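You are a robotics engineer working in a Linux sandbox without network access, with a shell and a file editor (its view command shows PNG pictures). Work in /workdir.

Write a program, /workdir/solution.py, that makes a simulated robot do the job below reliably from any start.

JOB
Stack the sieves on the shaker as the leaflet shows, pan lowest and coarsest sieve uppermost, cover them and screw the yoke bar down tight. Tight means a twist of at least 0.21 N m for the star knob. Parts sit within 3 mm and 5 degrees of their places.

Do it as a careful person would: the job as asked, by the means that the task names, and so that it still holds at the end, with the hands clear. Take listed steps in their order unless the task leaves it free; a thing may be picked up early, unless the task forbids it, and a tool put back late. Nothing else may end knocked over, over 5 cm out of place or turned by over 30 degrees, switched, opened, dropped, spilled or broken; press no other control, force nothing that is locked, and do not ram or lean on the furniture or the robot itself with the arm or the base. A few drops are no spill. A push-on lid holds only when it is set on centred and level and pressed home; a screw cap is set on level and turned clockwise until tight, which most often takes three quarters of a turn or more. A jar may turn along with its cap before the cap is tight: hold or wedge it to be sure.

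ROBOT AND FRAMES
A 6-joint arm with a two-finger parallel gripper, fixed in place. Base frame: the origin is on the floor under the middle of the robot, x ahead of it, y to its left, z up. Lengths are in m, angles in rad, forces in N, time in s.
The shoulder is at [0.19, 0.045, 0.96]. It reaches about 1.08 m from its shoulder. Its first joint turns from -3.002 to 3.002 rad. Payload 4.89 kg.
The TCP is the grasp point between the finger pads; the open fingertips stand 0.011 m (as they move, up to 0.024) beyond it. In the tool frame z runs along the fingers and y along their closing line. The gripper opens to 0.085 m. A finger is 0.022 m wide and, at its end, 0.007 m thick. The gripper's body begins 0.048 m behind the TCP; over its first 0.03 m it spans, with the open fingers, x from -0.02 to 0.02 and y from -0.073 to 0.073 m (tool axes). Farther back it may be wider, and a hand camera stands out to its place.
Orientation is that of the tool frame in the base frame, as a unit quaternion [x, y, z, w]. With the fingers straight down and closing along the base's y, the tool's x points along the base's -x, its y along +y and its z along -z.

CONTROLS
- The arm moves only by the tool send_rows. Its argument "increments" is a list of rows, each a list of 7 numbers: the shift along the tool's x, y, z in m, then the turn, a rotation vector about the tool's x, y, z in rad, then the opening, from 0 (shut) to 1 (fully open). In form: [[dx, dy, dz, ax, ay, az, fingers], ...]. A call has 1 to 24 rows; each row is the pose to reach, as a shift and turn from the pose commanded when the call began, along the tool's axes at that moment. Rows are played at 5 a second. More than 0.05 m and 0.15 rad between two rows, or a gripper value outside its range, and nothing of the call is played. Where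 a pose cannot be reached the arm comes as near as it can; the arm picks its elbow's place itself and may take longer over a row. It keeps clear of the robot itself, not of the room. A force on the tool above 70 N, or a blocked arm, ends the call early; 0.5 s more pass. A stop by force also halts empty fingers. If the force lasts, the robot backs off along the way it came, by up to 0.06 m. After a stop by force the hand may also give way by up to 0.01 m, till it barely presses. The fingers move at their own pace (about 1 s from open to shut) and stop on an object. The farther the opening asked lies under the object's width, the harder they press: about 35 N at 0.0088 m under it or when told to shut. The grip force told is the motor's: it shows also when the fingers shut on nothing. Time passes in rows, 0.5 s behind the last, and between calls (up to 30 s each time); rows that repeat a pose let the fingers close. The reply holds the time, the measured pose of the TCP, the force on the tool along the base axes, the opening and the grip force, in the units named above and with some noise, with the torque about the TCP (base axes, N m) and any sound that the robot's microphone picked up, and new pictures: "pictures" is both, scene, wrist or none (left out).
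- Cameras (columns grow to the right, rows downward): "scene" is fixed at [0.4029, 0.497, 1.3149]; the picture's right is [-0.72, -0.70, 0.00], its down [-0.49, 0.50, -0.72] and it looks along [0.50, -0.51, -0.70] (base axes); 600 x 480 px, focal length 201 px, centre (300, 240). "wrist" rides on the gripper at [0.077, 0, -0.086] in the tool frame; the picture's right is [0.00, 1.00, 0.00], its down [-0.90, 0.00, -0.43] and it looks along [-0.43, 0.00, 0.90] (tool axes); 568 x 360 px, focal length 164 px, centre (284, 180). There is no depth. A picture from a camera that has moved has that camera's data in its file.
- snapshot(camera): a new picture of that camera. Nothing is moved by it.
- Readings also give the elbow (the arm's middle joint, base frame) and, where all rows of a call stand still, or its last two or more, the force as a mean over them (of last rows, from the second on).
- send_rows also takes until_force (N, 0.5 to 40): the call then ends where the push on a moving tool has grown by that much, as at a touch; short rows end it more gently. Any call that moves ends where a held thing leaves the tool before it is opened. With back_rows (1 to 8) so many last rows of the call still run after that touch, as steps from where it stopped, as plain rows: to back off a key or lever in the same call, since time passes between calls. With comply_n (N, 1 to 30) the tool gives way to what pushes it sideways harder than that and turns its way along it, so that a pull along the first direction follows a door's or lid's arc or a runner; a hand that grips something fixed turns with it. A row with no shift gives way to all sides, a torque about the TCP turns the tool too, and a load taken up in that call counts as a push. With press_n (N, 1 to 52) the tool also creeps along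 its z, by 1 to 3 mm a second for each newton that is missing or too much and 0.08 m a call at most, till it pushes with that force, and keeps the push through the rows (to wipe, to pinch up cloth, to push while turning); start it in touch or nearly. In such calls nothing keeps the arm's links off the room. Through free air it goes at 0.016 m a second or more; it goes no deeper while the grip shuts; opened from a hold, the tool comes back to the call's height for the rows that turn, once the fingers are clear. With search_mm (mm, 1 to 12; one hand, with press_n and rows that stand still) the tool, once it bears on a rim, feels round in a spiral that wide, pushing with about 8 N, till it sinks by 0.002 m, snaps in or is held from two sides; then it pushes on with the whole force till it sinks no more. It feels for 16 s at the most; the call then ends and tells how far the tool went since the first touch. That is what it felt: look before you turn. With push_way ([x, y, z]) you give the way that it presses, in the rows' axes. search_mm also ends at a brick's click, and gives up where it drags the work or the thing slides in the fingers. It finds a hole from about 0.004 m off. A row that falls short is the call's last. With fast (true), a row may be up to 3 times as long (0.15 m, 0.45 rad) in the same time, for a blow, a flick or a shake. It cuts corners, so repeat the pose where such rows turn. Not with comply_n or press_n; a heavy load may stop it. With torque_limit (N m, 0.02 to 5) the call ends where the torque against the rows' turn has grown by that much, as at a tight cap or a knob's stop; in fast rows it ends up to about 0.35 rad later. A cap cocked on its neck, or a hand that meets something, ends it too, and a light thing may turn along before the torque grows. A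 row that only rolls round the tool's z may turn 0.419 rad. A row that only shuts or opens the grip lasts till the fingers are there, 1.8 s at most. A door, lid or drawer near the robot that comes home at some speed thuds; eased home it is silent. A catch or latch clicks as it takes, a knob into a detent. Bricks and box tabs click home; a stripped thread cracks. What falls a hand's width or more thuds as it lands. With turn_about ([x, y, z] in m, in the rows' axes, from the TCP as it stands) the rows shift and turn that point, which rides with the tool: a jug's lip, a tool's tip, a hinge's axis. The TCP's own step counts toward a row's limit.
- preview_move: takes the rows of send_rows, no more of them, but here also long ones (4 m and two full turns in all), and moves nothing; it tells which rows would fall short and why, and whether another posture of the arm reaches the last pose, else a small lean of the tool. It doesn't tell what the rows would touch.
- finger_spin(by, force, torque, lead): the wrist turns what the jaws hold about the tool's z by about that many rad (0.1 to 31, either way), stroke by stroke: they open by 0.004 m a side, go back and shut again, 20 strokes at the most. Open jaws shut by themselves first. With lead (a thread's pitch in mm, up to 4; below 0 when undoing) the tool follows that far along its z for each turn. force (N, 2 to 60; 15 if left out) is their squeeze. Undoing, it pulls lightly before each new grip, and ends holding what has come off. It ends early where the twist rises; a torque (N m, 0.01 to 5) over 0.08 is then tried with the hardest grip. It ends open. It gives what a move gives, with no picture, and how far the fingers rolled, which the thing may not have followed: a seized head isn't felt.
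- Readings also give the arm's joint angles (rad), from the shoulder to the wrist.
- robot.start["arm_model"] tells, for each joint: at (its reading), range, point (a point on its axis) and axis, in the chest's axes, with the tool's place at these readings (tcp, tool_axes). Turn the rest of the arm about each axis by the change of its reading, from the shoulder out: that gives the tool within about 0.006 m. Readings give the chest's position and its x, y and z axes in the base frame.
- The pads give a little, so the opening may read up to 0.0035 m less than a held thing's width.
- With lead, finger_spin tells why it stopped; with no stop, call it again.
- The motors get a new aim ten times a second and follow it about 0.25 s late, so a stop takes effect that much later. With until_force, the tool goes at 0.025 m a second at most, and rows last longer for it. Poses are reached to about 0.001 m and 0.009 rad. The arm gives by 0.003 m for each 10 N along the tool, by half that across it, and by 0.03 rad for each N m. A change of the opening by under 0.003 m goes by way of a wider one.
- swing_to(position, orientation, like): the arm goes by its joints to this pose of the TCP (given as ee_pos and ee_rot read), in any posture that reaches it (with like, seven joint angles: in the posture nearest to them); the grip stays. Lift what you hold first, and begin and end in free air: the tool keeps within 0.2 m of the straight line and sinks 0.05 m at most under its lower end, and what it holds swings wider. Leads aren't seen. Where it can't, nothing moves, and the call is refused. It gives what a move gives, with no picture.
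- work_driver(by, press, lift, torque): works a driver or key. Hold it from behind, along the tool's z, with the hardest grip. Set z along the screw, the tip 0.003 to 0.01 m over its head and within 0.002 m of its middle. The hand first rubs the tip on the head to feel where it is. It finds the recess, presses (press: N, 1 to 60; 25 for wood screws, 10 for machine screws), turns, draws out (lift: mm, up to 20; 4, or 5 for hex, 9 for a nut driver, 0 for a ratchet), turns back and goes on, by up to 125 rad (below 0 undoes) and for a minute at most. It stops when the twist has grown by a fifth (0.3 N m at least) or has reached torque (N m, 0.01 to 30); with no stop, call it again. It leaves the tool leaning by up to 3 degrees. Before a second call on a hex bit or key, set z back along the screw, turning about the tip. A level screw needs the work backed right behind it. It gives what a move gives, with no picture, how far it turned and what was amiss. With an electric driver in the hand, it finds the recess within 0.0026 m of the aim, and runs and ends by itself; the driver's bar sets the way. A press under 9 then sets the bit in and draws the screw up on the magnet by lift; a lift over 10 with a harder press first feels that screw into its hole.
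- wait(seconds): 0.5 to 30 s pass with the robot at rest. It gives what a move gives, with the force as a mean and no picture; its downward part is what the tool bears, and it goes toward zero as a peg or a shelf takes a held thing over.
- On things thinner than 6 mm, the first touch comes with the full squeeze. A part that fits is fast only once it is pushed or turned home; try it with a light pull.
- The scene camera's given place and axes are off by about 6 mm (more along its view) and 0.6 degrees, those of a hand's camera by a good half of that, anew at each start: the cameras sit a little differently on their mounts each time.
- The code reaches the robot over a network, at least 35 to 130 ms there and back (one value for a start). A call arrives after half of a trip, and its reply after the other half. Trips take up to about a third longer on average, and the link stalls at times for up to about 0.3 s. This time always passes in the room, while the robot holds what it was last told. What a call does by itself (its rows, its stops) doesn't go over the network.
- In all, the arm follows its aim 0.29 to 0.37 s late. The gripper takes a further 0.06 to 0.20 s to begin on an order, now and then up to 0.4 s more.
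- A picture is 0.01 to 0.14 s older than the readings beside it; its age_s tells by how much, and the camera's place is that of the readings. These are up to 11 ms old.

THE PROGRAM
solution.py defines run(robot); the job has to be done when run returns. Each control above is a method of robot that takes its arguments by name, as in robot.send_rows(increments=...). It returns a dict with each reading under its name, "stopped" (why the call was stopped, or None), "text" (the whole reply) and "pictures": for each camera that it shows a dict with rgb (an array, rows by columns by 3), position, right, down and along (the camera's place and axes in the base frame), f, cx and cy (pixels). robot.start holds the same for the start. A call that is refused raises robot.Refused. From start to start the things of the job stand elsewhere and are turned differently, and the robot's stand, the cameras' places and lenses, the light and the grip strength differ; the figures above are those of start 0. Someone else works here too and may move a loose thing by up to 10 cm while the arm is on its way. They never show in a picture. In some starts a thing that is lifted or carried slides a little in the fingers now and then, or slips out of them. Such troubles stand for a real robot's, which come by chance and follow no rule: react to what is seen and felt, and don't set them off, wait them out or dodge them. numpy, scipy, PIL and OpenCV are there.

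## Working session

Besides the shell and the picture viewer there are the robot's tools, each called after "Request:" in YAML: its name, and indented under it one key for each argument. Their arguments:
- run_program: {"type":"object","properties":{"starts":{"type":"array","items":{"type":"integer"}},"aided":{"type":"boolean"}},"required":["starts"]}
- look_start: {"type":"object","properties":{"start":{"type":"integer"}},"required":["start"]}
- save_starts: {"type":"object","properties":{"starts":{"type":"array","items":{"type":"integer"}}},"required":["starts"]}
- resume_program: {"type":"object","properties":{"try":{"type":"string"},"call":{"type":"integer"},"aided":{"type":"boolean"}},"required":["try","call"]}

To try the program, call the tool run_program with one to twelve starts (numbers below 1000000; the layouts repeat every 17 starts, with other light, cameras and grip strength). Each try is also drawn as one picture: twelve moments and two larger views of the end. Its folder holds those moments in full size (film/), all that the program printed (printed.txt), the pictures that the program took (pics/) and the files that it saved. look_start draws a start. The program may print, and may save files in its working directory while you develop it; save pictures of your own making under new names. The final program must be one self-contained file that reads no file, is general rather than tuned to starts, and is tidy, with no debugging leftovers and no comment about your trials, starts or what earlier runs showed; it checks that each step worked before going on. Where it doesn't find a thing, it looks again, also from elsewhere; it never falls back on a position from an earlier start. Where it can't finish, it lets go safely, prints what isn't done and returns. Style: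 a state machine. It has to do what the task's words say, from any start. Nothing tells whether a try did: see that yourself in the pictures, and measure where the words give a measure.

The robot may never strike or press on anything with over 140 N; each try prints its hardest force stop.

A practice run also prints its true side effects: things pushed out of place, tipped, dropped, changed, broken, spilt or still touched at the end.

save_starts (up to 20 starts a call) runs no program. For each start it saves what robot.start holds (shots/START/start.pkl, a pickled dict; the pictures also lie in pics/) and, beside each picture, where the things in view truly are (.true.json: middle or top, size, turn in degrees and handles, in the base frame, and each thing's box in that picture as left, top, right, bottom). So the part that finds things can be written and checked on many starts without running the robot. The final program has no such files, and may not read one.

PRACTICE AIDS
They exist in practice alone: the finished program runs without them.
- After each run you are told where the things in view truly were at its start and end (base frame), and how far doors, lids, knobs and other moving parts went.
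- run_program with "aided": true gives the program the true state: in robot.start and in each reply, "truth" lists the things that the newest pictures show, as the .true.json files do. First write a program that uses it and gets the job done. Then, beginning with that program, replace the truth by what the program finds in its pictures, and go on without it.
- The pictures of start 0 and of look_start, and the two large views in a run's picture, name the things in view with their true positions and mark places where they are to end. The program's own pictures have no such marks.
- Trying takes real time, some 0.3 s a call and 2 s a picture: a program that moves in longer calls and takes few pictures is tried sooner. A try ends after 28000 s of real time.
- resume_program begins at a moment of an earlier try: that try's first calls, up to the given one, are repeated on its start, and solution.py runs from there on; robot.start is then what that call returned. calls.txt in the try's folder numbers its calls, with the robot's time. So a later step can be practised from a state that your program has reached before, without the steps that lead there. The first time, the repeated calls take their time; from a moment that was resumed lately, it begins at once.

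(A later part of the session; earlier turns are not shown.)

```bash
cd /workdir && cat src/70_job.py
```

```text
class State(Enum):
    SURVEY = auto()
    CHOOSE = auto()
    SEARCH = auto()
    APPROACH = auto()
    GRASP = auto()
    SET_DOWN = auto()
    CARRY = auto()
    SEAT = auto()
    SCREW = auto()
    INSPECT = auto()
    TIGHTEN = auto()
    FINISH = auto()


class Stuck(Exception):
    """The job cannot go on."""


@dataclass
class Step:
    """A part to be fitted: the height of its foot when seated, and how far it sinks after it could first touch."""
    name: str
    shape: Shape
    seat_z: float
    sink: float
    side: int = 0
    setbacks: int = 0


def leaflet_steps():
    steps = [Step(name, SIEVE, PLATE_Z + i * SIEVE_PITCH, SKIRT) for i, name in enumerate(SIEVE_NAMES)]
    steps.append(Step("cover", COVER, PLATE_Z + 5 * SIEVE_PITCH, SKIRT))
    yoke_z = steps[-1].seat_z + COVER.height
    steps.append(Step("yoke bar", YOKE, yoke_z, ROD_TOP - yoke_z))
    return steps + [Step("star knob", KNOB, ROD_TOP - 0.004, 0.004, side) for side in (1, -1)]


class Job:
    MAX_SETBACKS = 12

    def __init__(self, robot):
        self.arm = Arm(robot)
        self.camera = Camera()
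        self.steps = leaflet_steps()
        self.site = None
        self.part = None
        self.grip = None
        self.grip_seen = None

    def run(self):
        handlers = {State.SURVEY: self.survey, State.CHOOSE: self.choose, State.SEARCH: self.search,
                    State.APPROACH: self.approach, State.GRASP: self.grasp, State.SET_DOWN: self.set_down,
                    State.CARRY: self.carry, State.SEAT: self.seat, State.SCREW: self.screw,
                    State.INSPECT: self.inspect, State.TIGHTEN: self.tighten, State.FINISH: self.finish}
        state = State.SURVEY
        while state is not None:
            state = handlers[state]()

    @property
    def step(self):
        return self.steps[0]

    def setback(self, trouble, state):
        """Note that the present step has gone wrong, and go on with the given state if it may be tried again."""
        print(f"{self.step.name}: {trouble}")
        self.step.setbacks += 1
        if self.step.setbacks > self.MAX_SETBACKS:
            raise Stuck(trouble)
        return state

    # Looking and moving.

    def look(self):
        return View(self.arm.picture(), self.camera, self.arm.place, self.arm.axes, self.arm.opening)

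    def travel(self, goal, ignore=()):
        """Go to a tool pose by a clear way, with whatever is held; False if there is none or the arm was stopped."""
        arm = self.arm
        spheres = hand_spheres(arm.opening)
        if self.grip is not None:
            spheres = np.vstack([spheres, part_spheres(self.part.shape, self.grip)])
        way = self.site.route(arm.pose, goal, spheres, self.grip is not None, [self.part, *ignore])
        return way is not None and arm.follow(*way)

    def look_from_above(self, place, yaw, pitch=0.0):
        """A view from over everything on the bench."""
        axes = hand_down(yaw) @ rotation([0.0, pitch, 0.0])
        self.arm.move(self.arm.kinematics.within_reach(place, axes), axes, rest=2)
        return self.look()

    def rise(self):
        arm = self.arm
        if arm.place[2] < TRAVEL_Z - 0.005:
            goal = arm.kinematics.within_reach(at_height(arm.place, TRAVEL_Z), arm.axes), arm.axes
            if not (self.site and self.travel(goal)):
                arm.move(*goal)

    def look_along_bench(self, shaker, back=-0.10, turn=0.0):
        yaw = shaker.front + turn
        return [self.look_from_above(shaker.point(across, back, TRAVEL_Z) - 0.077 * unit(yaw), yaw)
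                for across in (0.4, 0.2, -0.2, -0.4)]

    def look_round_shaker(self, shaker, turn=0.0):
        over = at_height(shaker.centre, TRAVEL_Z)
        middle = self.arm.kinematics.middle_yaw(over, hand_down(0.0)) + turn
        return [self.look_from_above(over - 0.04 * unit(middle + yaw), middle + yaw, pitch)
                for yaw, pitch in np.radians([(150, 0), (90, -15), (30, 15), (-30, -20), (-90, 15), (-150, 0)])]

    def take_stock(self, views):
        """Replace the list of loose parts by those that the views show."""
        site = self.site
        mosaic = Mosaic(views, Grid(site.shaker.centre, 0.64, 0.002), site.solids())
        wanted = [step.shape for step in self.steps]
        covers = mosaic.find(COVER, wanted.count(COVER), 0.45)
        sieves = [sieve for sieve in mosaic.find(SIEVE, 8, 0.2)
                  if all(np.linalg.norm(sieve.place - cover.place) > 0.06 for cover in covers)]
        names = [step.name for step in self.steps if step.shape is SIEVE]
        likeness = [sieve_likeness(views, sieve.pose)[len(SIEVE_NAMES) - len(names):] + sieve.score for sieve in sieves]
        site.loose = covers + mosaic.find(YOKE, wanted.count(YOKE), 0.55) + mosaic.find(KNOB, wanted.count(KNOB), 0.5)
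        for i, j in zip(*linear_sum_assignment(np.reshape(likeness, (len(sieves), len(names))), maximize=True)):
            sieves[i].name = names[j]
            site.loose.append(sieves[i])

    def look_closely(self, view):
        """Find the present part again near where it was seen last."""
        part, shape = self.part, self.part.shape
        mosaic = Mosaic([view], Grid(part.place, 0.14 + shape.length / 2 + shape.radius, 0.0015), self.site.solids())
        others = [other for other in self.site.loose if other is not part]
        for found in sorted(mosaic.find(shape, 4, 0.15), key=lambda found: np.linalg.norm(found.place - part.place)):
            if any(np.linalg.norm(found.place - other.place) < 0.015 for other in others):
                continue
            fit_level([view], found)
            if found.score > 0.55:
                part.place, part.axes = found.pose
                return True
        return False

    # The part in the hand.

    def still_held(self):
        return abs(self.arm.opening - self.part.shape.width) < 0.003

    def check_grip(self):
        """See how the part lies in the hand now; False if it cannot be made out."""
        view, shape = self.look(), self.part.shape
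        tool = view.tool_place, view.tool_axes
        before = compose(tool, self.grip_seen)
        after, quality = fit_in_hand(view, shape, before)
        if quality > 0.45 and picture_shift(view, shape, before, after) > 1.0:
            seen = compose(inverse(tool), after)
            self.grip = compose(compose(seen, inverse(self.grip_seen)), self.grip)
            self.grip_seen = seen
        return quality > 0.45

    def held_pose(self):
        return compose((self.arm.place, self.arm.axes), self.grip)

    def let_go(self):
        """Open the fingers and draw them up clear of the part."""
        self.grip = None
        self.arm.set_opening(self.part.shape.approach_width)
        self.arm.shift(UP * HOVER, rest=2)

    def lost(self):
        """After a part has left the hand: it is to be looked for where it fell."""
        self.part.place = at_height(self.held_pose()[0], BENCH_Z)
        self.grip = None
        self.arm.rest(1.0)
        self.arm.shift(UP * 0.03)
        return self.setback("it slipped out of the fingers", State.APPROACH)

    # The states.

    def survey(self):
        """Find the shaker, calibrate the camera on the scene, and find the leaflet and the parts."""
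        base = self.arm.kinematics.base
        for side, turn in ((0.0, 0.0), (0.3, 0.15), (-0.3, -0.15), (0.0, 0.25)):
            overview = self.look_from_above(at_height(base + [0.46, side, 0.0], BENCH_Z + 0.46), np.pi + side)
            shaker = spot_shaker(overview, base)
            if shaker is None:
                continue
            views = [overview, *self.look_along_bench(shaker, turn=turn), *self.look_round_shaker(shaker, turn)]
            self.camera.grey = bench_grey(views, shaker)
            for view in views:
                view.refresh()
            matches = match_features(views)
            shaker, quality = calibrate(views, matches, shaker)
            leaflet = find_leaflet(matches, shaker) if matches else None
            if quality > 0.35 and leaflet:
                self.site = Site(self.arm.kinematics, shaker, leaflet)
                self.take_stock(views)
                return State.CHOOSE
        raise Stuck("the shaker and its leaflet were not found")

    def choose(self):
        """Pick out the part for the next step."""
        if not self.steps:
            return State.TIGHTEN
        step = self.step
        parts = [part for part in self.site.loose if part.shape is step.shape and part.name in ("", step.name)]
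        if not parts:
            return self.setback("not seen", State.SEARCH)
        self.part = max(parts, key=lambda part: self.site.shaker.axes[:, 0] @ part.place * step.side)
        return State.APPROACH

    def search(self):
        """Look over the bench anew, each time from other places."""
        self.part = None
        self.rise()
        self.arm.set_opening(FULL_OPENING)
        shaker, count = self.site.shaker, self.step.setbacks
        views = self.look_along_bench(shaker, (-0.12, 0.02, -0.2)[count % 3], (0.5, -0.5)[count % 2])
        self.take_stock(views + self.look_round_shaker(shaker)[::2])
        return State.CHOOSE

    def approach(self):
        """Hover over the part and look at it, until it is found where the hand expects it."""
        part = self.part
        for _ in range(4):
            grasp, expected = self.site.grasp_pose(part), part.place
            if grasp is None:
                return self.setback("there is no room to take hold of it", State.SEARCH)
            self.arm.fingers = part.shape.approach_width / FULL_OPENING
            if not self.travel(raised(grasp, HOVER)):
                return self.setback("the way to it is blocked", State.SEARCH)
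            self.arm.rest()
            if not self.look_closely(self.look()):
                return self.setback("it is not where it was", State.SEARCH)
            if np.linalg.norm(part.place - expected) < 0.012:
                return State.GRASP
        return self.setback("it is not seen at one place", State.SEARCH)

    def grasp(self):
        """Take hold of the part, see how it lies in the hand, and lift it."""
        arm, part, shape = self.arm, self.part, self.part.shape
        grasp = self.site.grasp_pose(part, near=arm.axes)
        if grasp is None or not arm.move(*raised(grasp, 0.035)):
            return self.setback("the hand cannot get over it", State.SEARCH)
        if arm.feel(grasp[0] - arm.aim, 6.0, 0.004):
            arm.shift(UP * HOVER)
            return self.setback("the fingers met something", State.APPROACH)
        arm.set_opening(0.0)
        view = self.look()
        fit_level([view], part, 0.004)
        if not self.still_held() or part.score < 0.4:
            self.let_go()
            return self.setback("the fingers did not get hold of it", State.APPROACH)
        if shape is SIEVE:
            likeness = sieve_likeness([view], part.pose)
            if likeness.max() > 0.4 and SIEVE_NAMES[np.argmax(likeness)] != part.name:
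                self.let_go()
                return self.setback("this is another sieve", State.SEARCH)
        tool = inverse((arm.place, arm.axes))
        self.grip_seen = compose(tool, fit_in_hand(view, shape, part.pose, far=False)[0])
        self.grip = between_pads(shape, compose(tool, part.pose))
        arm.move(arm.kinematics.within_reach(arm.aim + UP * CARRY_HEIGHT, arm.aim_axes), step=0.02)
        return State.CARRY if self.still_held() else self.lost()

    def set_down(self):
        """Put the part on the bench, to take it again with a better grip."""
        arm, part = self.arm, self.part
        spot = self.site.free_spot(part, self.grip)
        if spot is None:
            raise Stuck("there is no free place on the bench")
        tool = compose(spot, inverse(self.grip))
        arrived = self.travel(raised(tool, CARRY_HEIGHT))
        if arrived:
            arm.feel(-UP * (CARRY_HEIGHT + 0.01), 4.0, 0.003)
        if not self.still_held():
            return self.lost()
        if not arrived:
            return self.setback("the way to the bench is blocked", State.SET_DOWN)
        part.place, part.axes = at_height(self.held_pose()[0], BENCH_Z), spot[1]
        self.let_go()
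        return State.APPROACH

    def seat_place(self):
        """Where the foot of the present part is to go."""
        step, shaker = self.step, self.site.shaker
        return shaker.rod(step.side, step.seat_z)

    def plan_seat(self, near=None):
        """The tool pose that seats the part as it lies in the hand; None if it lies too badly."""
        site, shape, axis = self.site, self.part.shape, self.grip[1][:, 2]
        if abs(axis[0]) > np.sin(MOST_PIVOT) or abs(axis[1]) > 0.04 or self.grip[0][2] > shape.grip[2] + MOST_SLIDE:
            return None
        yaws = (0.0, np.pi) if shape.length else np.radians(np.arange(0, 360, 5))
        poses = [compose((self.seat_place(), rotation(UP * (site.shaker.yaw + yaw))), inverse(self.grip))
                 for yaw in yaws]
        costs = [turning_cost(axes, near) for _, axes in poses]
        return site.best_pose(poses, costs, shape.approach_width, HOVER, site.fitted)

    def carry(self):
        """Bring the part over its place."""
        tool = self.plan_seat()
        if tool is None:
            return State.SET_DOWN
        arrived = self.travel(raised(tool, self.step.sink + 0.014))
        if not self.still_held():
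            return self.lost()
        return State.SEAT if arrived else self.setback("the way to the shaker is blocked", State.SET_DOWN)

    def push_home(self):
        """Lower the part until it bears, and let it find its way in; True if it has gone in."""
        arm, step = self.arm, self.step
        arm.feel(-UP * (step.sink + 0.012), 2.5, 0.0012 if step.sink < 0.02 else 0.002)
        for attempt in range(6):
            if not self.still_held() or (arm.press(4.0) < 0.0007 and attempt > 0):
                break
        if not self.still_held():
            return False
        if step.shape is KNOB:
            return self.held_pose()[0][2] < ROD_TOP + 0.002 and self.caught_on_rod()
        return self.held_pose()[0][2] < step.seat_z + 0.0025

    def caught_on_rod(self):
        """Whether the held knob resists a light push to either side."""
        arm = self.arm
        arm.shift(UP * 0.0006)
        middle, closing = arm.aim, arm.aim_axes[:, 1]
        caught = all(arm.feel(middle + side * 0.0025 * closing - arm.aim, 5.0, 0.0005) for side in (1, -1))
        if caught:
            arm.move(middle)
            arm.press(4.0, rows=8)
        return caught

    def seat(self):
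        """Put the part in its place; where it lands on an edge, lift it and try close by."""
        arm, step = self.arm, self.step
        nudges = [np.zeros(3)] * 2 + [step.shape.funnel * unit(a) for a in np.radians([0, 180, 90, 270])]
        for nudge in nudges:
            tool = self.plan_seat(arm.axes) if self.check_grip() else None
            if tool is None:
                return self.setback("it has slid too far in the fingers", State.SET_DOWN)
            arm.move(tool[0] + tool[1] @ nudge + UP * (step.sink + 0.005), tool[1])
            if self.still_held() and self.push_home():
                if step.shape is KNOB:
                    return State.SCREW
                self.let_go()
                return State.INSPECT
            if self.still_held():
                arm.move(at_height(arm.aim, tool[0][2] + step.sink + 0.010), step=0.01)
            if not self.still_held():
                return self.lost()
        return self.setback("it does not go into its place", State.SET_DOWN)

    def run_down(self):
        """Turn the knob between the fingers until it is tight; False if it never gets tight."""
        for _ in range(5):
            self.arm.spin(by=20.0, force=15.0, torque=TWIST, lead=THREAD_PITCH)
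            if self.arm.stopped:
                return "twist" in self.arm.stopped
        return False

    def screw(self):
        """Run the knob down its rod."""
        self.grip = None
        tight = self.run_down()
        self.let_go()
        return State.INSPECT if tight else self.setback("it did not get tight", State.SEARCH)

    def inspect(self):
        """See that the part sits where it belongs."""
        part, step, site = self.part, self.step, self.site
        place = self.seat_place()
        if step.shape is KNOB:
            place[2] = site.fitted[6].place[2] + YOKE.height
        part.place, part.axes = place, site.shaker.axes
        fit_level([self.look()], part, 0.004)
        if part.score < 0.45 or np.linalg.norm(part.place - place) > 0.003:
            raise Stuck("it does not sit in its place")
        site.loose.remove(part)
        site.fitted.append(part)
        self.steps.pop(0)
        return State.CHOOSE

    def tighten(self):
        """Try the first knob again, which the second may have eased."""
        arm = self.arm
        self.part = self.site.fitted[-2]
        grasp = self.site.grasp_pose(self.part, upright_only=True)
        if grasp is None or not self.travel(raised(grasp, HOVER)) or arm.feel(grasp[0] - arm.aim, 6.0, 0.004):
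            raise Stuck("the first star knob cannot be reached")
        tight = self.run_down()
        self.let_go()
        if not tight:
            raise Stuck("the first star knob does not get tight")
        return State.FINISH

    def finish(self):
        self.part = None
        self.rise()
        return None


def run(robot):
    Job(robot).run()
```

```bash
cd /workdir && cat src/60_plan.py src/55_fallen.py
```

```text
def hand_spheres(opening):
    """Spheres (x, y, z, radius) round the gripper and its camera, in the tool frame."""
    half, tip = opening / 2, fingertip_depth(opening)
    spheres = [(0.0, 0.0, z, 0.04) for z in (-0.105, -0.14, -0.175, -0.21)]
    spheres += [(0.083, 0.0, -0.10, 0.03), (0.05, 0.0, -0.12, 0.025)]
    for side in (1, -1):
        spheres += [(x, side * (half + 0.004), tip - back, 0.006) for x in (-0.006, 0.006) for back in (0.005, 0.018)]
        spheres += [(0.0, side * (half + 0.014), tip - 0.045, 0.018), (0.0, side * (0.4 * half + 0.038), -0.07, 0.02)]
    return np.array(spheres)


def part_spheres(shape, pose):
    """Spheres that outline a part."""
    if shape.length:
        radius = 0.01
        points = np.outer(np.linspace(-0.07, 0.07, 9), [1.0, 0.0, 0.0]) + UP * radius
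    else:
        radius = 0.006
        points = np.vstack([circle(shape.radius - radius, z, 16)[0] for z in (radius, shape.height - radius)])
    return np.c_[pose[0] + points @ pose[1].T, np.full(len(points), radius)]


def compose(outer, inner):
    return outer[0] + outer[1] @ inner[0], outer[1] @ inner[1]


def inverse(pose):
    return -pose[0] @ pose[1], pose[1].T


def raised(pose, height):
    return pose[0] + UP * height, pose[1]


def turning_cost(axes, near):
    """Favours tool axes like the given ones, if any are given."""
    return 0.0 if near is None else 2.0 * np.linalg.norm(axes - near)


@dataclass
class Site:
    """What stands on the bench, and ways of the arm between it."""
    kinematics: Kinematics
    shaker: Shaker
    leaflet: Leaflet
    loose: list = field(default_factory=list)
    fitted: list = field(default_factory=list)

    def solids(self):
        """Corners of the solids that may hide the bench."""
        stack = [part_spheres(part.shape, part.pose)[:, :3] for part in self.fitted]
        return [self.leaflet.corners(), self.shaker.corners(), *([np.vstack(stack)] if stack else [])]

    def distance(self, points, ignore=()):
        across, back, z = np.moveaxis((points - self.shaker.centre) @ self.shaker.axes, -1, 0)
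        gaps = [beyond(np.abs(across) - HOUSING[0] / 2, np.abs(back) - HOUSING[1] / 2, z - PLATE_Z - 0.004),
                beyond(np.hypot(np.abs(across) - ROD_OFFSET, back) - 0.008, z - ROD_TOP),
                self.leaflet.distance(points)]
        return np.min(gaps + [part.distance(points) for part in self.loose + self.fitted if part not in ignore], axis=0)

    def clearance(self, places, axes, spheres, ignore=()):
        """For each tool pose, the least gap between the arm and the room; -1 where it is out of reach."""
        (wrist, knuckle, end, elbow), _, _ = self.kinematics.solve(places, axes)
        links = [wrist, (wrist + knuckle) / 2, knuckle, (knuckle + end) / 2, end]
        links += [end + share * (elbow - end) for share in np.linspace(0.15, 1.0, 7)]
        points = np.concatenate([places[:, None] + spheres[:, :3] @ np.swapaxes(axes, 1, 2), np.stack(links, 1)], 1)
        radii = np.r_[spheres[:, 3], np.full(len(links), 0.052)]
        over_bench = np.where(radii > 0.015, points[..., 2] - BENCH_Z, 1.0)
        gaps = np.minimum(self.distance(points, ignore), over_bench) - radii
        return np.where(self.kinematics.reachable(places, axes), gaps.min(axis=1), -1.0)

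    def best_pose(self, poses, costs, opening, rise, ignore=(), least=0.004):
        """The tool pose that can be reached from above with most room and least cost; None if none has room."""
        places, axes = (np.array([pose[i] for pose in poses]) for i in (0, 1))
        gaps = np.min([self.clearance(places + UP * height, axes, hand_spheres(opening), ignore)
                       for height in np.linspace(0.0, rise, 4)], axis=0)
        _, spare, roll = self.kinematics.solve(places + UP * rise, axes)
        merit = (np.minimum(gaps, 0.03) / 0.03 + 0.5 * np.minimum(spare, 0.04) / 0.04 - 0.02 * roll ** 2
                 - np.asarray(costs) - 100 * (gaps < least))
        return poses[np.argmax(merit)] if gaps.max() >= least else None

    def grasp_pose(self, part, upright_only=False, near=None):
        """A tool pose at which to shut the fingers on a part; the hand leans only where it must."""
        shape, poses, costs = part.shape, [], []
        yaws = (0.0, np.pi) if shape.length else np.radians(np.arange(0, 360, 10))
        pitches = (0,) if upright_only else (0, 10, -10, 20, -20, 30, -30)
        rolls = (0, 6, -6, 12, -12) if shape.length and not upright_only else (0,)
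        for yaw, pitch, roll in itertools.product(yaws, np.radians(pitches), np.radians(rolls)):
            upright = hand_down(yaw)
            place = upright @ (shape.grip * [1.0, 1.0, -1.0]) + UP * (0.005 * abs(pitch) + 0.02 * abs(roll))
            poses.append(compose(part.pose, (place, upright @ rotation([roll, pitch, 0.0]))))
            costs.append(1.5 * bool(pitch or roll) + abs(pitch) + 3 * abs(roll) + turning_cost(poses[-1][1], near))
        return self.best_pose(poses, costs, shape.approach_width, HOVER, [part])

    def free_spot(self, part, grip):
        """The pose of a held part on the bench nearby, where the upright hand can take it again."""
        yaw = np.arctan2(part.axes[1, 0], part.axes[0, 0])
        spots = np.array([self.shaker.point(across, back, BENCH_Z) for across in np.arange(-0.44, 0.45, 0.02)
                          for back in np.arange(-0.14, 0.11, 0.02)])
        outline = part_spheres(part.shape, (np.zeros(3), rotation(UP * yaw)))
        room = np.min(self.distance(spots[:, None] + outline[:, :3], [part]) - outline[:, 3], axis=1)
        near = np.linalg.norm((spots - self.kinematics.base)[:, :2], axis=1) < 0.84
        spots, room = spots[near & (room > 0.025)], room[near & (room > 0.025)]
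        for spot in spots[np.argsort(np.linalg.norm(spots - part.place, axis=1) - 3 * np.minimum(room, 0.05))]:
            trial = Part(part.shape, spot, rotation(UP * yaw))
            tool = compose(trial.pose, inverse(grip))
            if (self.best_pose([tool], [0.0], part.shape.approach_width, HOVER, [part], 0.012)
                    and self.grasp_pose(trial, upright_only=True)):
                return trial.pose
        return None

    def detours(self, start, goal, laden):
        """Lists of places to pass on the way, the better ones first. A load is kept low for as long as it can be."""
        if laden:
            away = at_height(start - goal, 0.0)
            sides = [[]] + [[self.shaker.point(across, back, start[2])]
                            for back in (-0.14, 0.0) for across in (0.24, -0.24)]
            if goal[2] > start[2] + 0.01:
                for distance, side in itertools.product((0.14, 0.19), sides):
                    for direction in (away / (np.linalg.norm(away) + 1e-9), unit(self.shaker.front)):
                        foot = at_height(goal + distance * direction, start[2])
                        yield side + [foot, at_height(foot, goal[2])]
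            else:
                for side in sides:
                    yield side + [at_height(goal, start[2])]
        yield []
        for z in (BENCH_Z + 0.16, TRAVEL_Z, TRAVEL_Z + 0.06):
            z = max(z, start[2], goal[2])
            yield [at_height(start, z), at_height(goal, z)]
            yield [at_height(start, z), self.shaker.point(0.0, -0.15, z), at_height(goal, z)]

    def route(self, start, goal, spheres, laden=False, ignore=()):
        """Tool poses along a way that keeps clear of everything known; None if there is none."""
        ends = self.clearance(*(np.array([start[i], goal[i]]) for i in (0, 1)), spheres, ignore)
        wanted, best = min(0.025, ends.min() - 0.001), (min(0.003, ends[0] - 0.001), None)
        for stops in self.detours(start[0], goal[0], laden):
            for turning_leg in range(len(stops) + 1):
                turned = [goal[1] if i >= turning_leg else start[1] for i in range(len(stops))]
                poses = [start, *((self.kinematics.within_reach(*stop), stop[1]) for stop in zip(stops, turned)), goal]
                legs = [self.kinematics.between(a, b, 0.012) for a, b in zip(poses, poses[1:])]
                gap = self.clearance(*map(np.concatenate, zip(*legs)), spheres, ignore).min()
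                if gap > best[0]:
                    best = (gap, poses)
                if best[0] >= wanted and best[1]:
                    break
            else:
                continue
            break
        if best[1] is None:
            return None
        legs = [self.kinematics.between(a, b, 0.03 if laden else 0.04) for a, b in zip(best[1], best[1][1:])]
        return tuple(map(np.concatenate, zip(*legs)))


def along_axis(axis):
    """Axes of a round part whose own axis points the given way."""
    return rotation(lean_of(axis + [1e-6, 0.0, 0.0]))


def directions(count):
    """Unit vectors spread evenly over the sphere, from straight up to straight down."""
    heights = np.linspace(1.0, -1.0, count)
    return np.array([np.sqrt(1 - z * z) * unit(2.39996 * i) + UP * z for i, z in enumerate(heights)])


def lattice(reach, steps):
    offsets = np.linspace(-reach, reach, 2 * steps + 1)
    return np.stack(np.meshgrid(offsets, offsets, offsets), axis=-1).reshape(-1, 3)


def lowest_point(shape, pose):
    place, axes = pose
    return place[2] + min(z * axes[2, 2] - radius * np.hypot(*axes[:2, 2])
                          for low, high, radius, _ in shape.drums for z in (low, high))


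def paint(view, shape, pose):
    """A patch that tells where a round part looks brass, where dark, and what lies just outside it.

    Returns the patch and the pixel of its corner.
    """
    place, axes = pose
    level = (view.place - place) @ axes[:, 2]

    def ring(radius, z):
        return view.project(place + circle(radius, z, 20)[0] @ axes.T)

    layers = [(np.vstack([ring(radius, low), ring(radius, high)]), colour) for low, high, radius, colour
              in sorted(shape.drums, key=lambda drum: -abs((drum[0] + drum[1]) / 2 - level))]
    pixels = np.vstack([layer[0] for layer in layers])
    corner = np.floor(pixels.min(axis=0)) - 4
    width, height = np.minimum(np.ceil(pixels.max(axis=0)) + 5 - corner, 250).astype(int)
    patch = np.zeros((height, width, 3), np.uint8)

    def fill(image, points, colour):
        cv2.fillConvexPoly(image, cv2.convexHull(np.round(16 * (points - corner)).astype(np.int32)), colour, 8, 4)
        return image

    for points, colour in layers:
        fill(patch, points, (*colour, 1))
    if shape is SIEVE and not 0.0 < level < shape.height:
        mouth = ring(0.039, shape.height) if level > 0 else ring(0.035, 0.0)
        floor = fill(np.zeros((height, width), np.uint8), ring(0.035, MESH_Z), 1)
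        patch[fill(np.zeros_like(floor), mouth, 1) & floor > 0, 0] = 0
    patch[..., 2] = cv2.dilate(patch[..., 2], np.ones((7, 7), np.uint8)) - patch[..., 2]
    return patch.astype(np.float32), corner


def signs(rgb):
    """How brass and how dark the pixels are, each from -1 to 1."""
    brass = np.clip(brassiness(rgb) / 0.06 - 1.6, -1.0, 1.0)
    dark = np.clip((0.68 - brightness(rgb)) / 0.14, -1.0, 1.0)
    return brass, np.minimum.reduce([dark, -brass, np.clip(2.0 - tealness(rgb) / 0.025, -1.0, 1.0)])


class Finder:
    """Finds a round part that lies in any attitude, by comparing painted patches with views from several sides."""

    MARGIN = 250

    def __init__(self, views, solids):
        self.views, self.images = views, []
        for view in views:
            brass, dark = signs(view.rgb)
            image = np.dstack([brass, dark, -np.maximum(np.maximum(brass, dark), 0.0)])
            image *= view.free_of(solids)[..., None]
            self.images.append(np.pad(image.astype(np.float32), [(self.MARGIN,) * 2] * 2 + [(0, 0)]))

    def agreement(self, shape, middle, axis, offsets):
        """For a part moved by each offset, the area that bears it out; and the area that it covers."""
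        pose = middle - axis * shape.height / 2, along_axis(axis)
        borne, covered = np.zeros(len(offsets)), 1e-12
        for view, image in zip(self.views, self.images):
            if not view.sees(view.project(middle)):
                continue
            patch, corner = paint(view, shape, pose)
            corners = view.project(middle + offsets) - view.project(middle) + corner + self.MARGIN
            corners = np.clip(corners, 0, np.array(image.shape[1::-1]) - patch.shape[1::-1] - 2)
            left, top = corners.min(axis=0).astype(int)
            right, bottom = corners.max(axis=0).astype(int) + patch.shape[1::-1] + 2
            sums = cv2.matchTemplate(image[top:bottom, left:right], patch, cv2.TM_CCORR)
            pixel_area = np.sum((view.place - middle) ** 2) / view.focal ** 2
            borne += pixel_area * view.sample(sums, (corners - [left, top])[None])[0]
            covered += pixel_area * patch[..., :2].sum()
        return borne, covered

    def best(self, shape, middle, axes, offsets):
        results = []
        for axis in axes:
            borne, covered = self.agreement(shape, middle, axis, offsets)
            floor = BENCH_Z - 0.003 - lowest_point(shape, (middle - axis * shape.height / 2, along_axis(axis)))
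            borne[offsets[:, 2] < min(floor, offsets[:, 2].max())] = -1.0
            results.append((borne.max(), borne.max() / covered, middle + offsets[np.argmax(borne)], axis))
        return sorted(results, key=lambda result: -result[0])

    def locate(self, shape, middle):
        """The part near a place; its score is the share of its picture that the views bear out."""
        starts = self.best(shape, middle, directions(120), lattice(0.9 * shape.radius, 8))
        results = []
        for sense in (1, -1):
            result = next(start for start in starts if sense * start[3] @ starts[0][3] > 0)
            for turn in (0.24, 0.16, 0.1, 0.06, 0.04):
                _, _, middle, axis = result
                tilts = rotation(np.array([turn * unit(a) for a in np.radians(np.arange(0, 360, 45))]))
                axes = [axis, *(tilts[:, :, 2] @ along_axis(axis).T)]
                result = self.best(shape, middle, axes, lattice(turn * shape.radius + 0.001, 4))[0]
            results.append(result)
        _, score, middle, axis = max(results, key=lambda result: result[0])
        return Part(shape, middle - axis * shape.height / 2, along_axis(axis), score)


def come_to_rest(part):
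    """Take a part that is found close to one of its resting poses on the bench to be in that pose."""
    shape, axis = part.shape, part.axes[:, 2]
    middle = part.place + axis * shape.height / 2
    for rest in (UP, -UP, unit(np.arctan2(axis[1], axis[0]))):
        pose = middle - rest * shape.height / 2, along_axis(rest)
        gap = lowest_point(shape, pose) - BENCH_Z
        if rest @ axis > np.cos(0.005 / shape.radius) and abs(gap) < 0.005:
            part.place, part.axes = pose[0] - UP * gap, pose[1]
    return part
```

```bash
cd /workdir && cat src/50_parts.py src/30_view.py
```

```text
@dataclass
class Outline:
    """Points on a part's edges with their tangents; those that are one-sided show only towards the camera."""
    points: np.ndarray
    tangents: np.ndarray
    outward: np.ndarray
    one_sided: np.ndarray

    @staticmethod
    def of(*edges):
        points, outward = (np.vstack([edge[i] for edge in edges]) for i in (0, 1))
        one_sided = np.concatenate([np.full(len(edge[0]), len(edge) > 2) for edge in edges])
        return Outline(points, np.cross(UP, outward), outward, one_sided)

    def seen_from(self, view, pose):
        place, axes = pose
        points = place + self.points @ axes.T
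        sight = view.place - points
        facing = np.sum(sight * (self.outward @ axes.T), axis=1) > 0.25 * np.linalg.norm(sight, axis=1)
        keep = facing | ~self.one_sided
        return Outline(self.points[keep], self.tangents[keep], self.outward[keep], self.one_sided[keep])


@dataclass(eq=False)
class Shape:
    """A kind of part. Its frame has the origin in the middle of its foot and z up.

    The grip is the place of the TCP when the part is held, the width is what lies between the pads, and the
    funnel is how far off its place the part still slides in. A round part is made of drums: each has a lower
    and an upper height, a radius and a colour.
    """
    radius: float
    height: float
    grip: np.ndarray
    width: float
    approach_width: float
    funnel: float
    outline: Outline
    drums: tuple = ()
    length: float = 0.0


def yoke_hole(side):
    points, outward = circle(0.0049, 0.016, 24)
    return points + [side * ROD_OFFSET, 0.0, 0.0], outward


BRASS, DARK, PAINTED = (1, 0), (0, 1), (0, 0)
MESH_Z, KNOB_HEAD_Z = 0.010, 0.013

SIEVE = Shape(
    0.042, 0.033, np.array([0.0, 0.0392, 0.037]), 0.0049, 0.030, 0.003,
    Outline.of(circle(0.0417, 0.033, 90), circle(0.0393, 0.033, 90), (*circle(0.0411, 0.0153, 90), "near side"),
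               (*circle(0.0399, 0.0117, 60), "near side")),
    ((0.0, 0.015, 0.039, BRASS), (0.015, 0.031, 0.0411, PAINTED), (0.031, 0.033, 0.0417, BRASS)))
COVER = Shape(
    0.042, 0.031, np.array([0.0, 0.0, 0.035]), 0.0315, 0.055, 0.003,
    Outline.of(circle(0.0417, 0.0108, 120), (*circle(0.0153, 0.010, 48), "near side")),
    ((0.0, 0.008, 0.038, BRASS), (0.008, 0.0108, 0.0417, BRASS), (0.0108, 0.031, 0.0155, DARK)))
YOKE = Shape(
    0.012, 0.016, np.array([0.0, 0.0, 0.0255]), 0.024, 0.048, 0.0018,
    Outline.of(rectangle((0.156, 0.024), 0.016, (30, 10)), yoke_hole(1), yoke_hole(-1)), length=0.156)
KNOB = Shape(
    0.016, 0.018, np.array([0.0, 0.0, 0.0248]), 0.0315, 0.052, 0.0018,
    Outline.of(circle(0.00654, 0.018, 36), circle(0.0041, 0.018, 24)),
    ((0.0, 0.008, 0.0098, BRASS), (0.008, 0.018, 0.0155, DARK), (0.018, 0.0181, 0.0065, BRASS)))

# The sieves from the finest to the coarsest, with the colours of their bands.
BAND_COLOURS = {"dust sieve": (0.28, 0.32, 0.55), "sand sieve": (0.30, 0.50, 0.29),
                "grit sieve": (0.90, 0.71, 0.21), "gravel sieve": (0.68, 0.30, 0.26)}
SIEVE_NAMES = ["pan", *BAND_COLOURS]
SIEVE_PITCH, SKIRT = 0.025, 0.008


@dataclass(eq=False)
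class Part:
    """A part as it was last seen."""
    shape: Shape
    place: np.ndarray
    axes: np.ndarray
    score: float = 0.0
    name: str = ""

    @property
    def pose(self):
        return self.place, self.axes

    def distance(self, points):
        along, across, up = np.moveaxis((points - self.place) @ self.axes, -1, 0)
        shape = self.shape
        along = np.maximum(np.abs(along) - max(shape.length / 2 - shape.radius, 0.0), 0.0)
        return beyond(np.hypot(along, across) - shape.radius, np.abs(up - shape.height / 2) - shape.height / 2)


class Mosaic:
    """Views blended on a level raster, leaving out whatever the given solids hide."""

    def __init__(self, views, grid, solids):
        self.grid, self.views, self.masks = grid, views, [view.free_of(solids) for view in views]

    def at(self, height):
        """Colours at a height over the bench, and where they are known."""
        points, total, weights = self.grid.points(BENCH_Z + height), 0.0, 1e-9
        for view, mask in zip(self.views, self.masks):
            pixels, sight = view.project(points), view.place - points
            weight = view.sees(pixels, mask) * sight[..., 2] ** 3 / np.linalg.norm(sight, axis=-1) ** 5
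            total, weights = total + view.sample(view.rgb, pixels) * weight[..., None], weights + weight
        return (total / weights[..., None]).astype(np.float32), weights > 0.3

    def ring_means(self, image, known, inner, outer, sectors):
        """Means over the sectors of a ring round each cell, sorted; unknown sectors take the whole ring's mean."""
        x, y = self.grid.kernel_axes(outer)
        ring = (np.hypot(x, y) >= inner) & (np.hypot(x, y) <= outer)
        sector = np.floor((np.arctan2(y, x) / (2 * np.pi) + 0.51) * sectors) % sectors
        sums = np.array([mean_under(image * known, ring & (sector == k)) for k in range(sectors)])
        shares = np.array([mean_under(known, ring & (sector == k)) for k in range(sectors)])
        whole = sums.mean(axis=0) / np.maximum(shares.mean(axis=0), 0.6)
        return np.sort(np.where(shares > 0.5, sums / np.maximum(shares, 0.5), whole), axis=0)

    def sieve_score(self):
        rgb, known = self.at(SIEVE.height)
        brass = np.clip(brassiness(rgb), 0.0, 0.25) / 0.25
        rim = self.ring_means(brass, known, 0.0365, 0.0415, 12)
        round_it = self.ring_means(brass, known, 0.0445, 0.050, 12)
        return rim[:6].mean(axis=0) - round_it[:9].mean(axis=0), None

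    def cover_score(self):
        rgb, known = self.at(0.009)
        brass = np.clip(brassiness(rgb), 0.0, 0.25) / 0.25
        disc = np.minimum(*(self.ring_means(brass, known, inner, inner + 0.008, 12)[3:9].mean(axis=0)
                            for inner in (0.021, 0.032)))
        round_it = self.ring_means(brass, known, 0.044, 0.050, 12)[:9].mean(axis=0)
        rgb, known = self.at(COVER.height)
        handle = self.ring_means(np.clip(brassiness(rgb) / 0.25, 0.0, 1.0), known, 0.0, 0.013, 1)[0]
        return (disc - round_it - handle) * known, None

    def knob_score(self):
        rgb, known = self.at(KNOB.height)
        light, brass = brightness(rgb), np.clip(brassiness(rgb), 0.0, 0.2) / 0.2
        body = self.ring_means(light, known, 0.009, 0.014, 6)[-2]
        bench = self.ring_means(light, known, 0.022, 0.030, 8)[2]
        insert = self.ring_means(brass, known, 0.003, 0.007, 1)[0] - self.ring_means(brass, known, 0.01, 0.015, 1)[0]
        return np.sqrt(np.clip(1.0 - body / (bench + 0.05), 0.0, 0.5) * 2 * np.clip(insert, 0.0, 1.0)) * known, None

    def yoke_score(self):
        rgb, known = self.at(YOKE.height)
        light, grid = brightness(rgb), self.grid
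        face = self.ring_means(light, known, 0.0065, 0.0105, 6)[0]
        hole = self.ring_means(light, known, 0.0, 0.0035, 1)[0]
        plain = np.clip(2.0 - 12 * np.abs(self.ring_means(brassiness(rgb), known, 0.0, 0.0105, 1)[0]), 0.0, 1.0)
        holes = (np.clip(1.0 - hole / (face + 0.03), 0.0, 0.4) / 0.4 * plain * known * (face > 0.4)).astype(np.float32)
        steps = [np.diff(np.log(light + 0.1), axis=axis, prepend=0) * known for axis in (1, 0)]
        best, yaws = np.zeros_like(holes), np.zeros_like(holes)
        for yaw in np.radians(np.arange(0, 180, 1.5)):
            shift = unit(yaw)[:2] * ROD_OFFSET / grid.cell
            first, second = (cv2.warpAffine(holes, np.c_[np.eye(2), side * shift], holes.shape[::-1])
                             for side in (1, -1))
            score = np.sqrt(first * second)
            if score.max() > 0.2:
                along, across = map(np.abs, grid.kernel_axes(0.08, yaw))
                edges = np.clip(np.abs(steps[1] * np.cos(yaw) - steps[0] * np.sin(yaw)) / 0.06, 0.0, 1.0)
                sides = mean_under(edges, (along < 0.075) & (np.abs(across - 0.012) < 0.002))
                middle = mean_under(edges, (along < 0.052) & (across < 0.007))
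                score = np.sqrt(score * np.clip(1.3 * (sides - middle), 0.0, 1.0))
                yaws[score > best] = yaw
                best = np.maximum(best, score)
        return best, yaws

    def heaps(self, shape, height):
        """How much the cells look like the middle of a brass or dark thing of the shape's size."""
        rgb, known = self.at(height)
        marked = np.maximum(*signs(rgb)) / 2 + 0.5
        inside = self.ring_means(marked, known, 0.0, 0.85 * shape.radius, 1)[0]
        round_it = self.ring_means(marked, known, 1.2 * shape.radius + 0.005, 1.2 * shape.radius + 0.013, 8)
        return inside - round_it[:6].mean(axis=0)

    def find(self, shape, count, least):
        """The best matches of a shape standing on the bench."""
        score, yaws = {SIEVE: self.sieve_score, COVER: self.cover_score, KNOB: self.knob_score,
                       YOKE: self.yoke_score}[shape]()
        found, points = [], self.grid.points(BENCH_Z)
        while len(found) < count and score.max() > least:
            index = peak(score)
            yaw = 0.0 if yaws is None else yaws[index]
            found.append(Part(shape, points[index], rotation(UP * yaw), score[index]))
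            score[np.linalg.norm(points - points[index], axis=-1) < max(1.7 * shape.radius, shape.length / 2)] = 0.0
        return found


def moved(pose, twists, pivot):
    """Poses reached by shifts and turns (rows of six numbers, base axes) about a pivot."""
    turns = rotation(twists[..., 3:])
    return pivot + turns @ (pose[0] - pivot) + twists[..., :3], turns @ pose[1]


def edge_support(view, outline, pose, places, axes):
    """How well the outline lies on the picture's edges, for many poses near the given one."""
    points = pose[0] + outline.points @ pose[1].T
    along = view.project(points + 1e-4 * outline.tangents @ pose[1].T) - view.project(points)
    normals = 0.9 * along[:, ::-1] * [1, -1] / np.linalg.norm(along, axis=1, keepdims=True)
    support = []
    for first in range(0, len(places), 2000):
        chunk = slice(first, first + 2000)
        pixels = view.project(places[chunk, None] + outline.points @ np.swapaxes(axes[chunk], 1, 2))
        step = view.sample(view.soft, pixels + normals) - view.sample(view.soft, pixels - normals)
        support.append(np.sum(np.minimum(np.linalg.norm(step, axis=2) / 0.15, 1.0) * view.sees(pixels), axis=1))
    return np.concatenate(support)


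def fit_pose(views, shape, pose, freedoms, pivot=None):
    """Move a pose so that the shape's edges match the views.

    Each freedom is a twist, the farthest that the pose may have moved that way, and the number of steps in
    which it is searched to either side. Returns the pose and the share of the edges that bear it out.
    """
    pivot = pose[0] if pivot is None else pivot
    twists = np.array([twist for twist, _ in freedoms])
    outlines = [shape.outline.seen_from(view, pose) for view in views]
    trials = np.stack(np.meshgrid(*[np.arange(-steps, steps + 1) / max(steps, 1) for _, steps in freedoms]), axis=-1)
    trials = trials.reshape(-1, len(freedoms))
    support = sum(edge_support(view, outline, pose, *moved(pose, trials @ twists, pivot))
                  for view, outline in zip(views, outlines))
    amounts = trials[np.argmax(support * (1 - 0.03 * np.sum(trials ** 2, axis=1)))]

    def misfit(candidate):
        place, axes = moved(pose, candidate @ twists, pivot)
        return np.concatenate([np.sum((view.project(place + points @ axes.T) - pixels) * normals, axis=1)
                               for view, points, pixels, normals in traces])

    for span in (1.5, 1.25, 1.0):
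        place, axes = moved(pose, amounts @ twists, pivot)
        traces, visible = [], 0
        for view, outline in zip(views, outlines):
            points = place + outline.points @ axes.T
            pixels, normals, strength = trace(view, points, outline.tangents @ axes.T, outline.outward @ axes.T,
                                              view.soft, "any edge", span)
            good = (strength > 0.025) & (np.linalg.norm(pixels - view.project(points), axis=1) < span - 0.15)
            traces.append((view, outline.points[good], pixels[good], normals[good]))
            visible += view.sees(view.project(points)).sum()
        amounts = least_squares(lambda a: np.r_[misfit(a), 0.3 * a], amounts, loss="soft_l1", f_scale=0.25).x
    return moved(pose, amounts @ twists, pivot), np.sum(np.abs(misfit(amounts)) < 0.6) / max(visible, 40)


def slide(direction, reach, steps=0):
    return np.r_[direction * reach, np.zeros(3)], steps


def swivel(axis, reach, steps=0):
    return np.r_[np.zeros(3), axis * reach], steps


def fit_level(views, part, reach=0.007):
    """Refine the pose of a part that stands level at a known height."""
    freedoms = [slide(axis, reach, 10) for axis in np.eye(3)[:2]]
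    if part.shape.length:
        freedoms.append(swivel(UP, 0.05, 5))
    (part.place, part.axes), part.score = fit_pose(views, part.shape, part.pose, freedoms)
    return part


def fit_in_hand(view, shape, pose, far=True):
    """Refine the pose of a held part, which can slide and pivot only between the pads."""
    across, closing, along = view.tool_axes.T
    steps = (12, 10) if far else (3, 2)
    freedoms = [slide(across, 0.0008 * steps[0], steps[0]), slide(along, 0.0008 * steps[0], steps[0]),
                swivel(closing, 0.03 * steps[1], steps[1]), slide(closing, 0.0005)]
    return fit_pose([view], shape, pose, freedoms, view.tool_place)


def between_pads(shape, grip):
    """A grip as seen, set right along the closing line, where the pads leave the part no play."""
    place, axes = grip
    axis = axes[:, 2]
    pinched = place + axis * ((fingertip_depth(shape.width) - 0.008 - place[2]) / axis[2])
    return place - [0.0, pinched[1] + shape.grip[1], 0.0], axes


def picture_shift(view, shape, first, second):
    """How many pixels the outline moves between two poses."""
    before, after = (view.project(place + shape.outline.points @ axes.T) for place, axes in (first, second))
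    return np.percentile(np.linalg.norm(after - before, axis=1), 80)


def sieve_likeness(views, pose):
    """How much a sieve looks like each of the stack: the pan has a brass floor, the others a coloured band."""
    steepest = max(views, key=lambda view: view.sees(view.project(pose[0])) * (
        (view.place - pose[0]) @ pose[1][:, 2] / np.linalg.norm(view.place - pose[0])))
    floor = steepest.project(pose[0] + np.vstack([circle(r, 0.012, 16)[0] for r in (0.005, 0.012)]) @ pose[1].T)
    solid = np.mean(brassiness(steepest.sample(steepest.rgb, floor[None])[0]) > 0.12)
    colours = band_colours(views, pose)
    hues = np.array([(1.0, 1.0, 1.0), *BAND_COLOURS.values()])
    gaps = np.linalg.norm((colours / colours.sum(axis=1, keepdims=True))[:, None]
                          - hues / hues.sum(axis=1, keepdims=True), axis=2)
    votes = np.bincount(np.argmin(gaps, axis=1), minlength=len(hues))[1:]
    return np.r_[solid, (1.0 - solid) * votes / (votes.sum() + 0.1 * len(colours))]


def band_colours(views, pose):
    """Colours on a sieve's band, from the places at which the band shows broadest."""
    outward = circle(1.0, 0.0, 90)[1] @ pose[1].T
    colours, breadths = [], []
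    for view in views:
        low, middle, high = (pose[0] + outward * 0.0415 + pose[1][:, 2] * z for z in (0.020, 0.026, 0.032))
        along = view.project(middle + 1e-4 * np.cross(pose[1][:, 2], outward)) - view.project(middle)
        rise = view.project(high) - view.project(low)
        breadth = np.abs(rise[:, 0] * along[:, 1] - rise[:, 1] * along[:, 0]) / np.linalg.norm(along, axis=1)
        pixels = view.project(middle)
        breadths.append(breadth * view.sees(pixels) * (np.sum((view.place - middle) * outward, axis=1) > 0))
        colours.append(view.sample(view.rgb, pixels[None])[0])
    colours, breadths = np.vstack(colours), np.concatenate(breadths)
    return colours[breadths >= 0.55 * breadths.max()] + 0.01
def brassiness(rgb):
    red, green, blue = np.moveaxis(rgb, -1, 0)
    return (np.minimum(red, 1.25 * green) - blue) / (red + green + blue + 0.15)


def tealness(rgb):
    red, green, blue = np.moveaxis(rgb, -1, 0)
    return (np.minimum(green, 1.1 * blue) - red - np.maximum(blue - 1.3 * green, 0)) / (red + green + blue + 0.3)


def brightness(rgb):
    return rgb.mean(axis=-1)


def fingertip_depth(opening):
    """How far the fingertips stand beyond the TCP."""
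    return 0.024 - 0.013 * (opening / FULL_OPENING) ** 2


class Camera:
    """What is learnt about the wrist camera: how it sits on its mount, and the bench's grey."""

    def __init__(self):
        self.mount = np.zeros(6)
        self.grey = None


class View:
    """A wrist picture with colours relative to the bench's grey, and the tool pose it was taken at."""

    def __init__(self, picture, camera, tool_place, tool_axes, opening):
        self.camera = camera
        self.raw = picture["rgb"]
        if camera.grey is None:
            camera.grey = np.median(self.raw[40:190, 150:-150].reshape(-1, 3), axis=0)
        self.given_place = np.array(picture["position"], float)
        self.given_axes = Rotation.from_matrix(
            np.stack([picture["right"], picture["down"], picture["along"]], axis=1)).as_matrix()
        self.focal = picture["f"]
        self.centre = np.array([picture["cx"], picture["cy"]]) - 0.5
        self.tool_place, self.tool_axes, self.opening = tool_place, tool_axes, opening
        self.refresh()

    def refresh(self):
        self.rgb = (self.raw / self.camera.grey).astype(np.float32)
        self.soft = np.sqrt(self.rgb + 0.05)
        self.place, self.axes = self.pose(self.camera.mount)
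        self.free = self.free_of_hand()

    def pose(self, mount):
        return self.given_place + self.given_axes @ mount[:3], self.given_axes @ rotation(mount[3:])

    def project(self, points, mount=None):
        place, axes = (self.place, self.axes) if mount is None else self.pose(mount)
        local = (points - place) @ axes
        return self.centre + self.focal * local[..., :2] / np.maximum(local[..., 2:], 1e-3)

    def rays(self, pixels, mount=None):
        axes = self.axes if mount is None else self.pose(mount)[1]
        flat = (pixels - self.centre) / self.focal
        return np.concatenate([flat, np.ones_like(flat[..., :1])], axis=-1) @ axes.T

    def on_level(self, pixels, z):
        rays = self.rays(np.asarray(pixels, float))
        return self.place + rays * (z - self.place[2]) / rays[..., 2:]

    def blank_out(self, mask, corners):
        """Clear the pixels of a mask that a convex solid covers."""
        depth = (corners - self.place) @ self.axes[:, 2] - 0.005
        crossings = [corners[i] + (corners[j] - corners[i]) * depth[i] / (depth[i] - depth[j])
                     for i in np.flatnonzero(depth > 0) for j in np.flatnonzero(depth <= 0)]
        if np.any(depth > 0):
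            pixels = self.project(np.vstack([corners[depth > 0], *crossings]))
            cv2.fillConvexPoly(mask, cv2.convexHull(pixels.round().astype(np.int32)), 0)

    def free_of_hand(self):
        """1 where the picture is not covered by the gripper."""
        half, tip = self.opening / 2, fingertip_depth(self.opening)
        pad = [(0.011, half, tip), (0.011, half + 0.009, tip), (0.011, half, tip - 0.04),
               (0.011, half + 0.014, tip - 0.035)]
        links = [(0.018, half + 0.002, tip - 0.04), (0.014, half + 0.031, tip - 0.042),
                 (0.015, half * 0.4 + 0.056, -0.075), (0.018, 0.006, -0.075)]
        body = [(0.02, 0.0, -0.066), (0.02, 0.03, -0.066), (0.036, 0.03, -0.09), (0.036, 0.0, -0.09)]
        free = np.ones(self.raw.shape[:2], np.uint8)
        for corners in (pad, links, body):
            for side in (1, -1):
                solid = np.array([(x * face, y * side, z) for x, y, z in corners for face in (1, -1)])
                self.blank_out(free, self.tool_place + solid @ self.tool_axes.T)
        return cv2.erode(free, np.ones((5, 5), np.uint8), borderType=cv2.BORDER_CONSTANT, borderValue=0)

    def free_of(self, solids):
        """1 where the picture is covered neither by the gripper nor by any of the convex solids."""
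        mask = self.free.copy()
        for corners in solids:
            self.blank_out(mask, corners)
        return mask

    def sample(self, image, pixels):
        """Interpolated values of an image at a 2-D grid of pixel places."""
        return cv2.remap(image, pixels.astype(np.float32), None, cv2.INTER_LINEAR)

    def sees(self, pixels, mask=None):
        mask = self.free if mask is None else mask
        columns, rows = np.moveaxis(np.round(pixels).astype(int), -1, 0)
        return mask[np.clip(rows, 0, mask.shape[0] - 1), np.clip(columns, 0, mask.shape[1] - 1)] > 0


class Grid:
    """A level raster over the bench, onto which pictures are rectified."""

    def __init__(self, middle, half_size, cell):
        self.cell = cell
        count = int(half_size / cell)
        steps = np.arange(-count, count + 1) * cell
        self.xs, self.ys = middle[0] + steps, middle[1] + steps

    def points(self, z):
        return np.stack(np.broadcast_arrays(self.xs[None, :], self.ys[:, None], z), axis=-1)

    def point(self, index, z):
        return np.array([self.xs[index[1]], self.ys[index[0]], z])

    def kernel_axes(self, half_size, yaw=0.0):
        """Coordinates along and across yaw of the cells of a filter kernel."""
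        count = int(np.ceil(half_size / self.cell))
        steps = np.arange(-count, count + 1) * self.cell
        x, y = steps[None, :], steps[:, None]
        return x * np.cos(yaw) + y * np.sin(yaw), y * np.cos(yaw) - x * np.sin(yaw)


def mean_under(image, region):
    return cv2.filter2D(image.astype(np.float32), -1, (region / region.sum()).astype(np.float32),
                        borderType=cv2.BORDER_CONSTANT)


def peak(score):
    return np.unravel_index(np.argmax(score), score.shape)


def circle(radius, z, count=72):
    """Points on a level circle, and the outward normals."""
    angles = np.linspace(0, 2 * np.pi, count, endpoint=False)
    normals = np.stack([np.cos(angles), np.sin(angles), 0 * angles], axis=1)
    return normals * radius + UP * z, normals


def rectangle(size, z, counts, inset=0.85):
    """Points on the sides of a level rectangle, and the outward normals."""
    points, normals = [], []
    for axis, count in enumerate(counts):
        for side in (1, -1):
            normal = np.eye(3)[1 - axis] * side
            along = np.outer(np.linspace(-inset, inset, count), np.eye(3)[axis]) * size[axis] / 2
            points.append(along + normal * size[1 - axis] / 2 + UP * z)
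            normals.append(np.tile(normal, (count, 1)))
    return np.vstack(points), np.vstack(normals)


def trace(view, points, tangents, outward, image, kind, span):
    """Search across a projected contour for an edge or a dark line.

    Returns the pixels found, the outward normals in the picture and how marked each find is.
    """
    pixels = view.project(points)
    along = view.project(points + 1e-4 * tangents) - pixels
    normals = np.stack([along[:, 1], -along[:, 0]], axis=1)
    normals /= np.linalg.norm(normals, axis=1, keepdims=True) + 1e-12
    normals *= np.sign(np.sum(normals * (view.project(points + 1e-4 * outward) - pixels), axis=1))[:, None]
    offsets = np.arange(-span - 2, span + 2.01, 0.25)
    line = pixels[:, None] + normals[:, None] * offsets[None, :, None]
    profile = view.sample(image, line)
    if kind == "dark line":
        response = gaussian_filter1d(profile, 3.5, axis=1, order=2) * 16
    else:
        response = gaussian_filter1d(profile, 2.0, axis=1, order=1) * 4
        if kind == "any edge":
            response = np.linalg.norm(np.atleast_3d(response), axis=2)
        elif kind == "falling edge":
            response = -response
    response, offsets = response[:, 7:-7], offsets[7:-7]
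    best = 1 + np.argmax(response[:, 1:-1] * (1 - 0.3 * (offsets[1:-1] / span) ** 2), axis=1)
    before, top, after = (response[np.arange(len(best)), best + k] for k in (-1, 0, 1))
    found = offsets[best] + 0.125 * np.clip((before - after) / np.minimum(before - 2 * top + after, -1e-9), -2, 2)
    ends = line[:, [8, len(line[0]) // 2, -9]]
    return pixels + normals * found[:, None], normals, np.maximum(top, 0) * view.sees(ends).all(axis=1)
```

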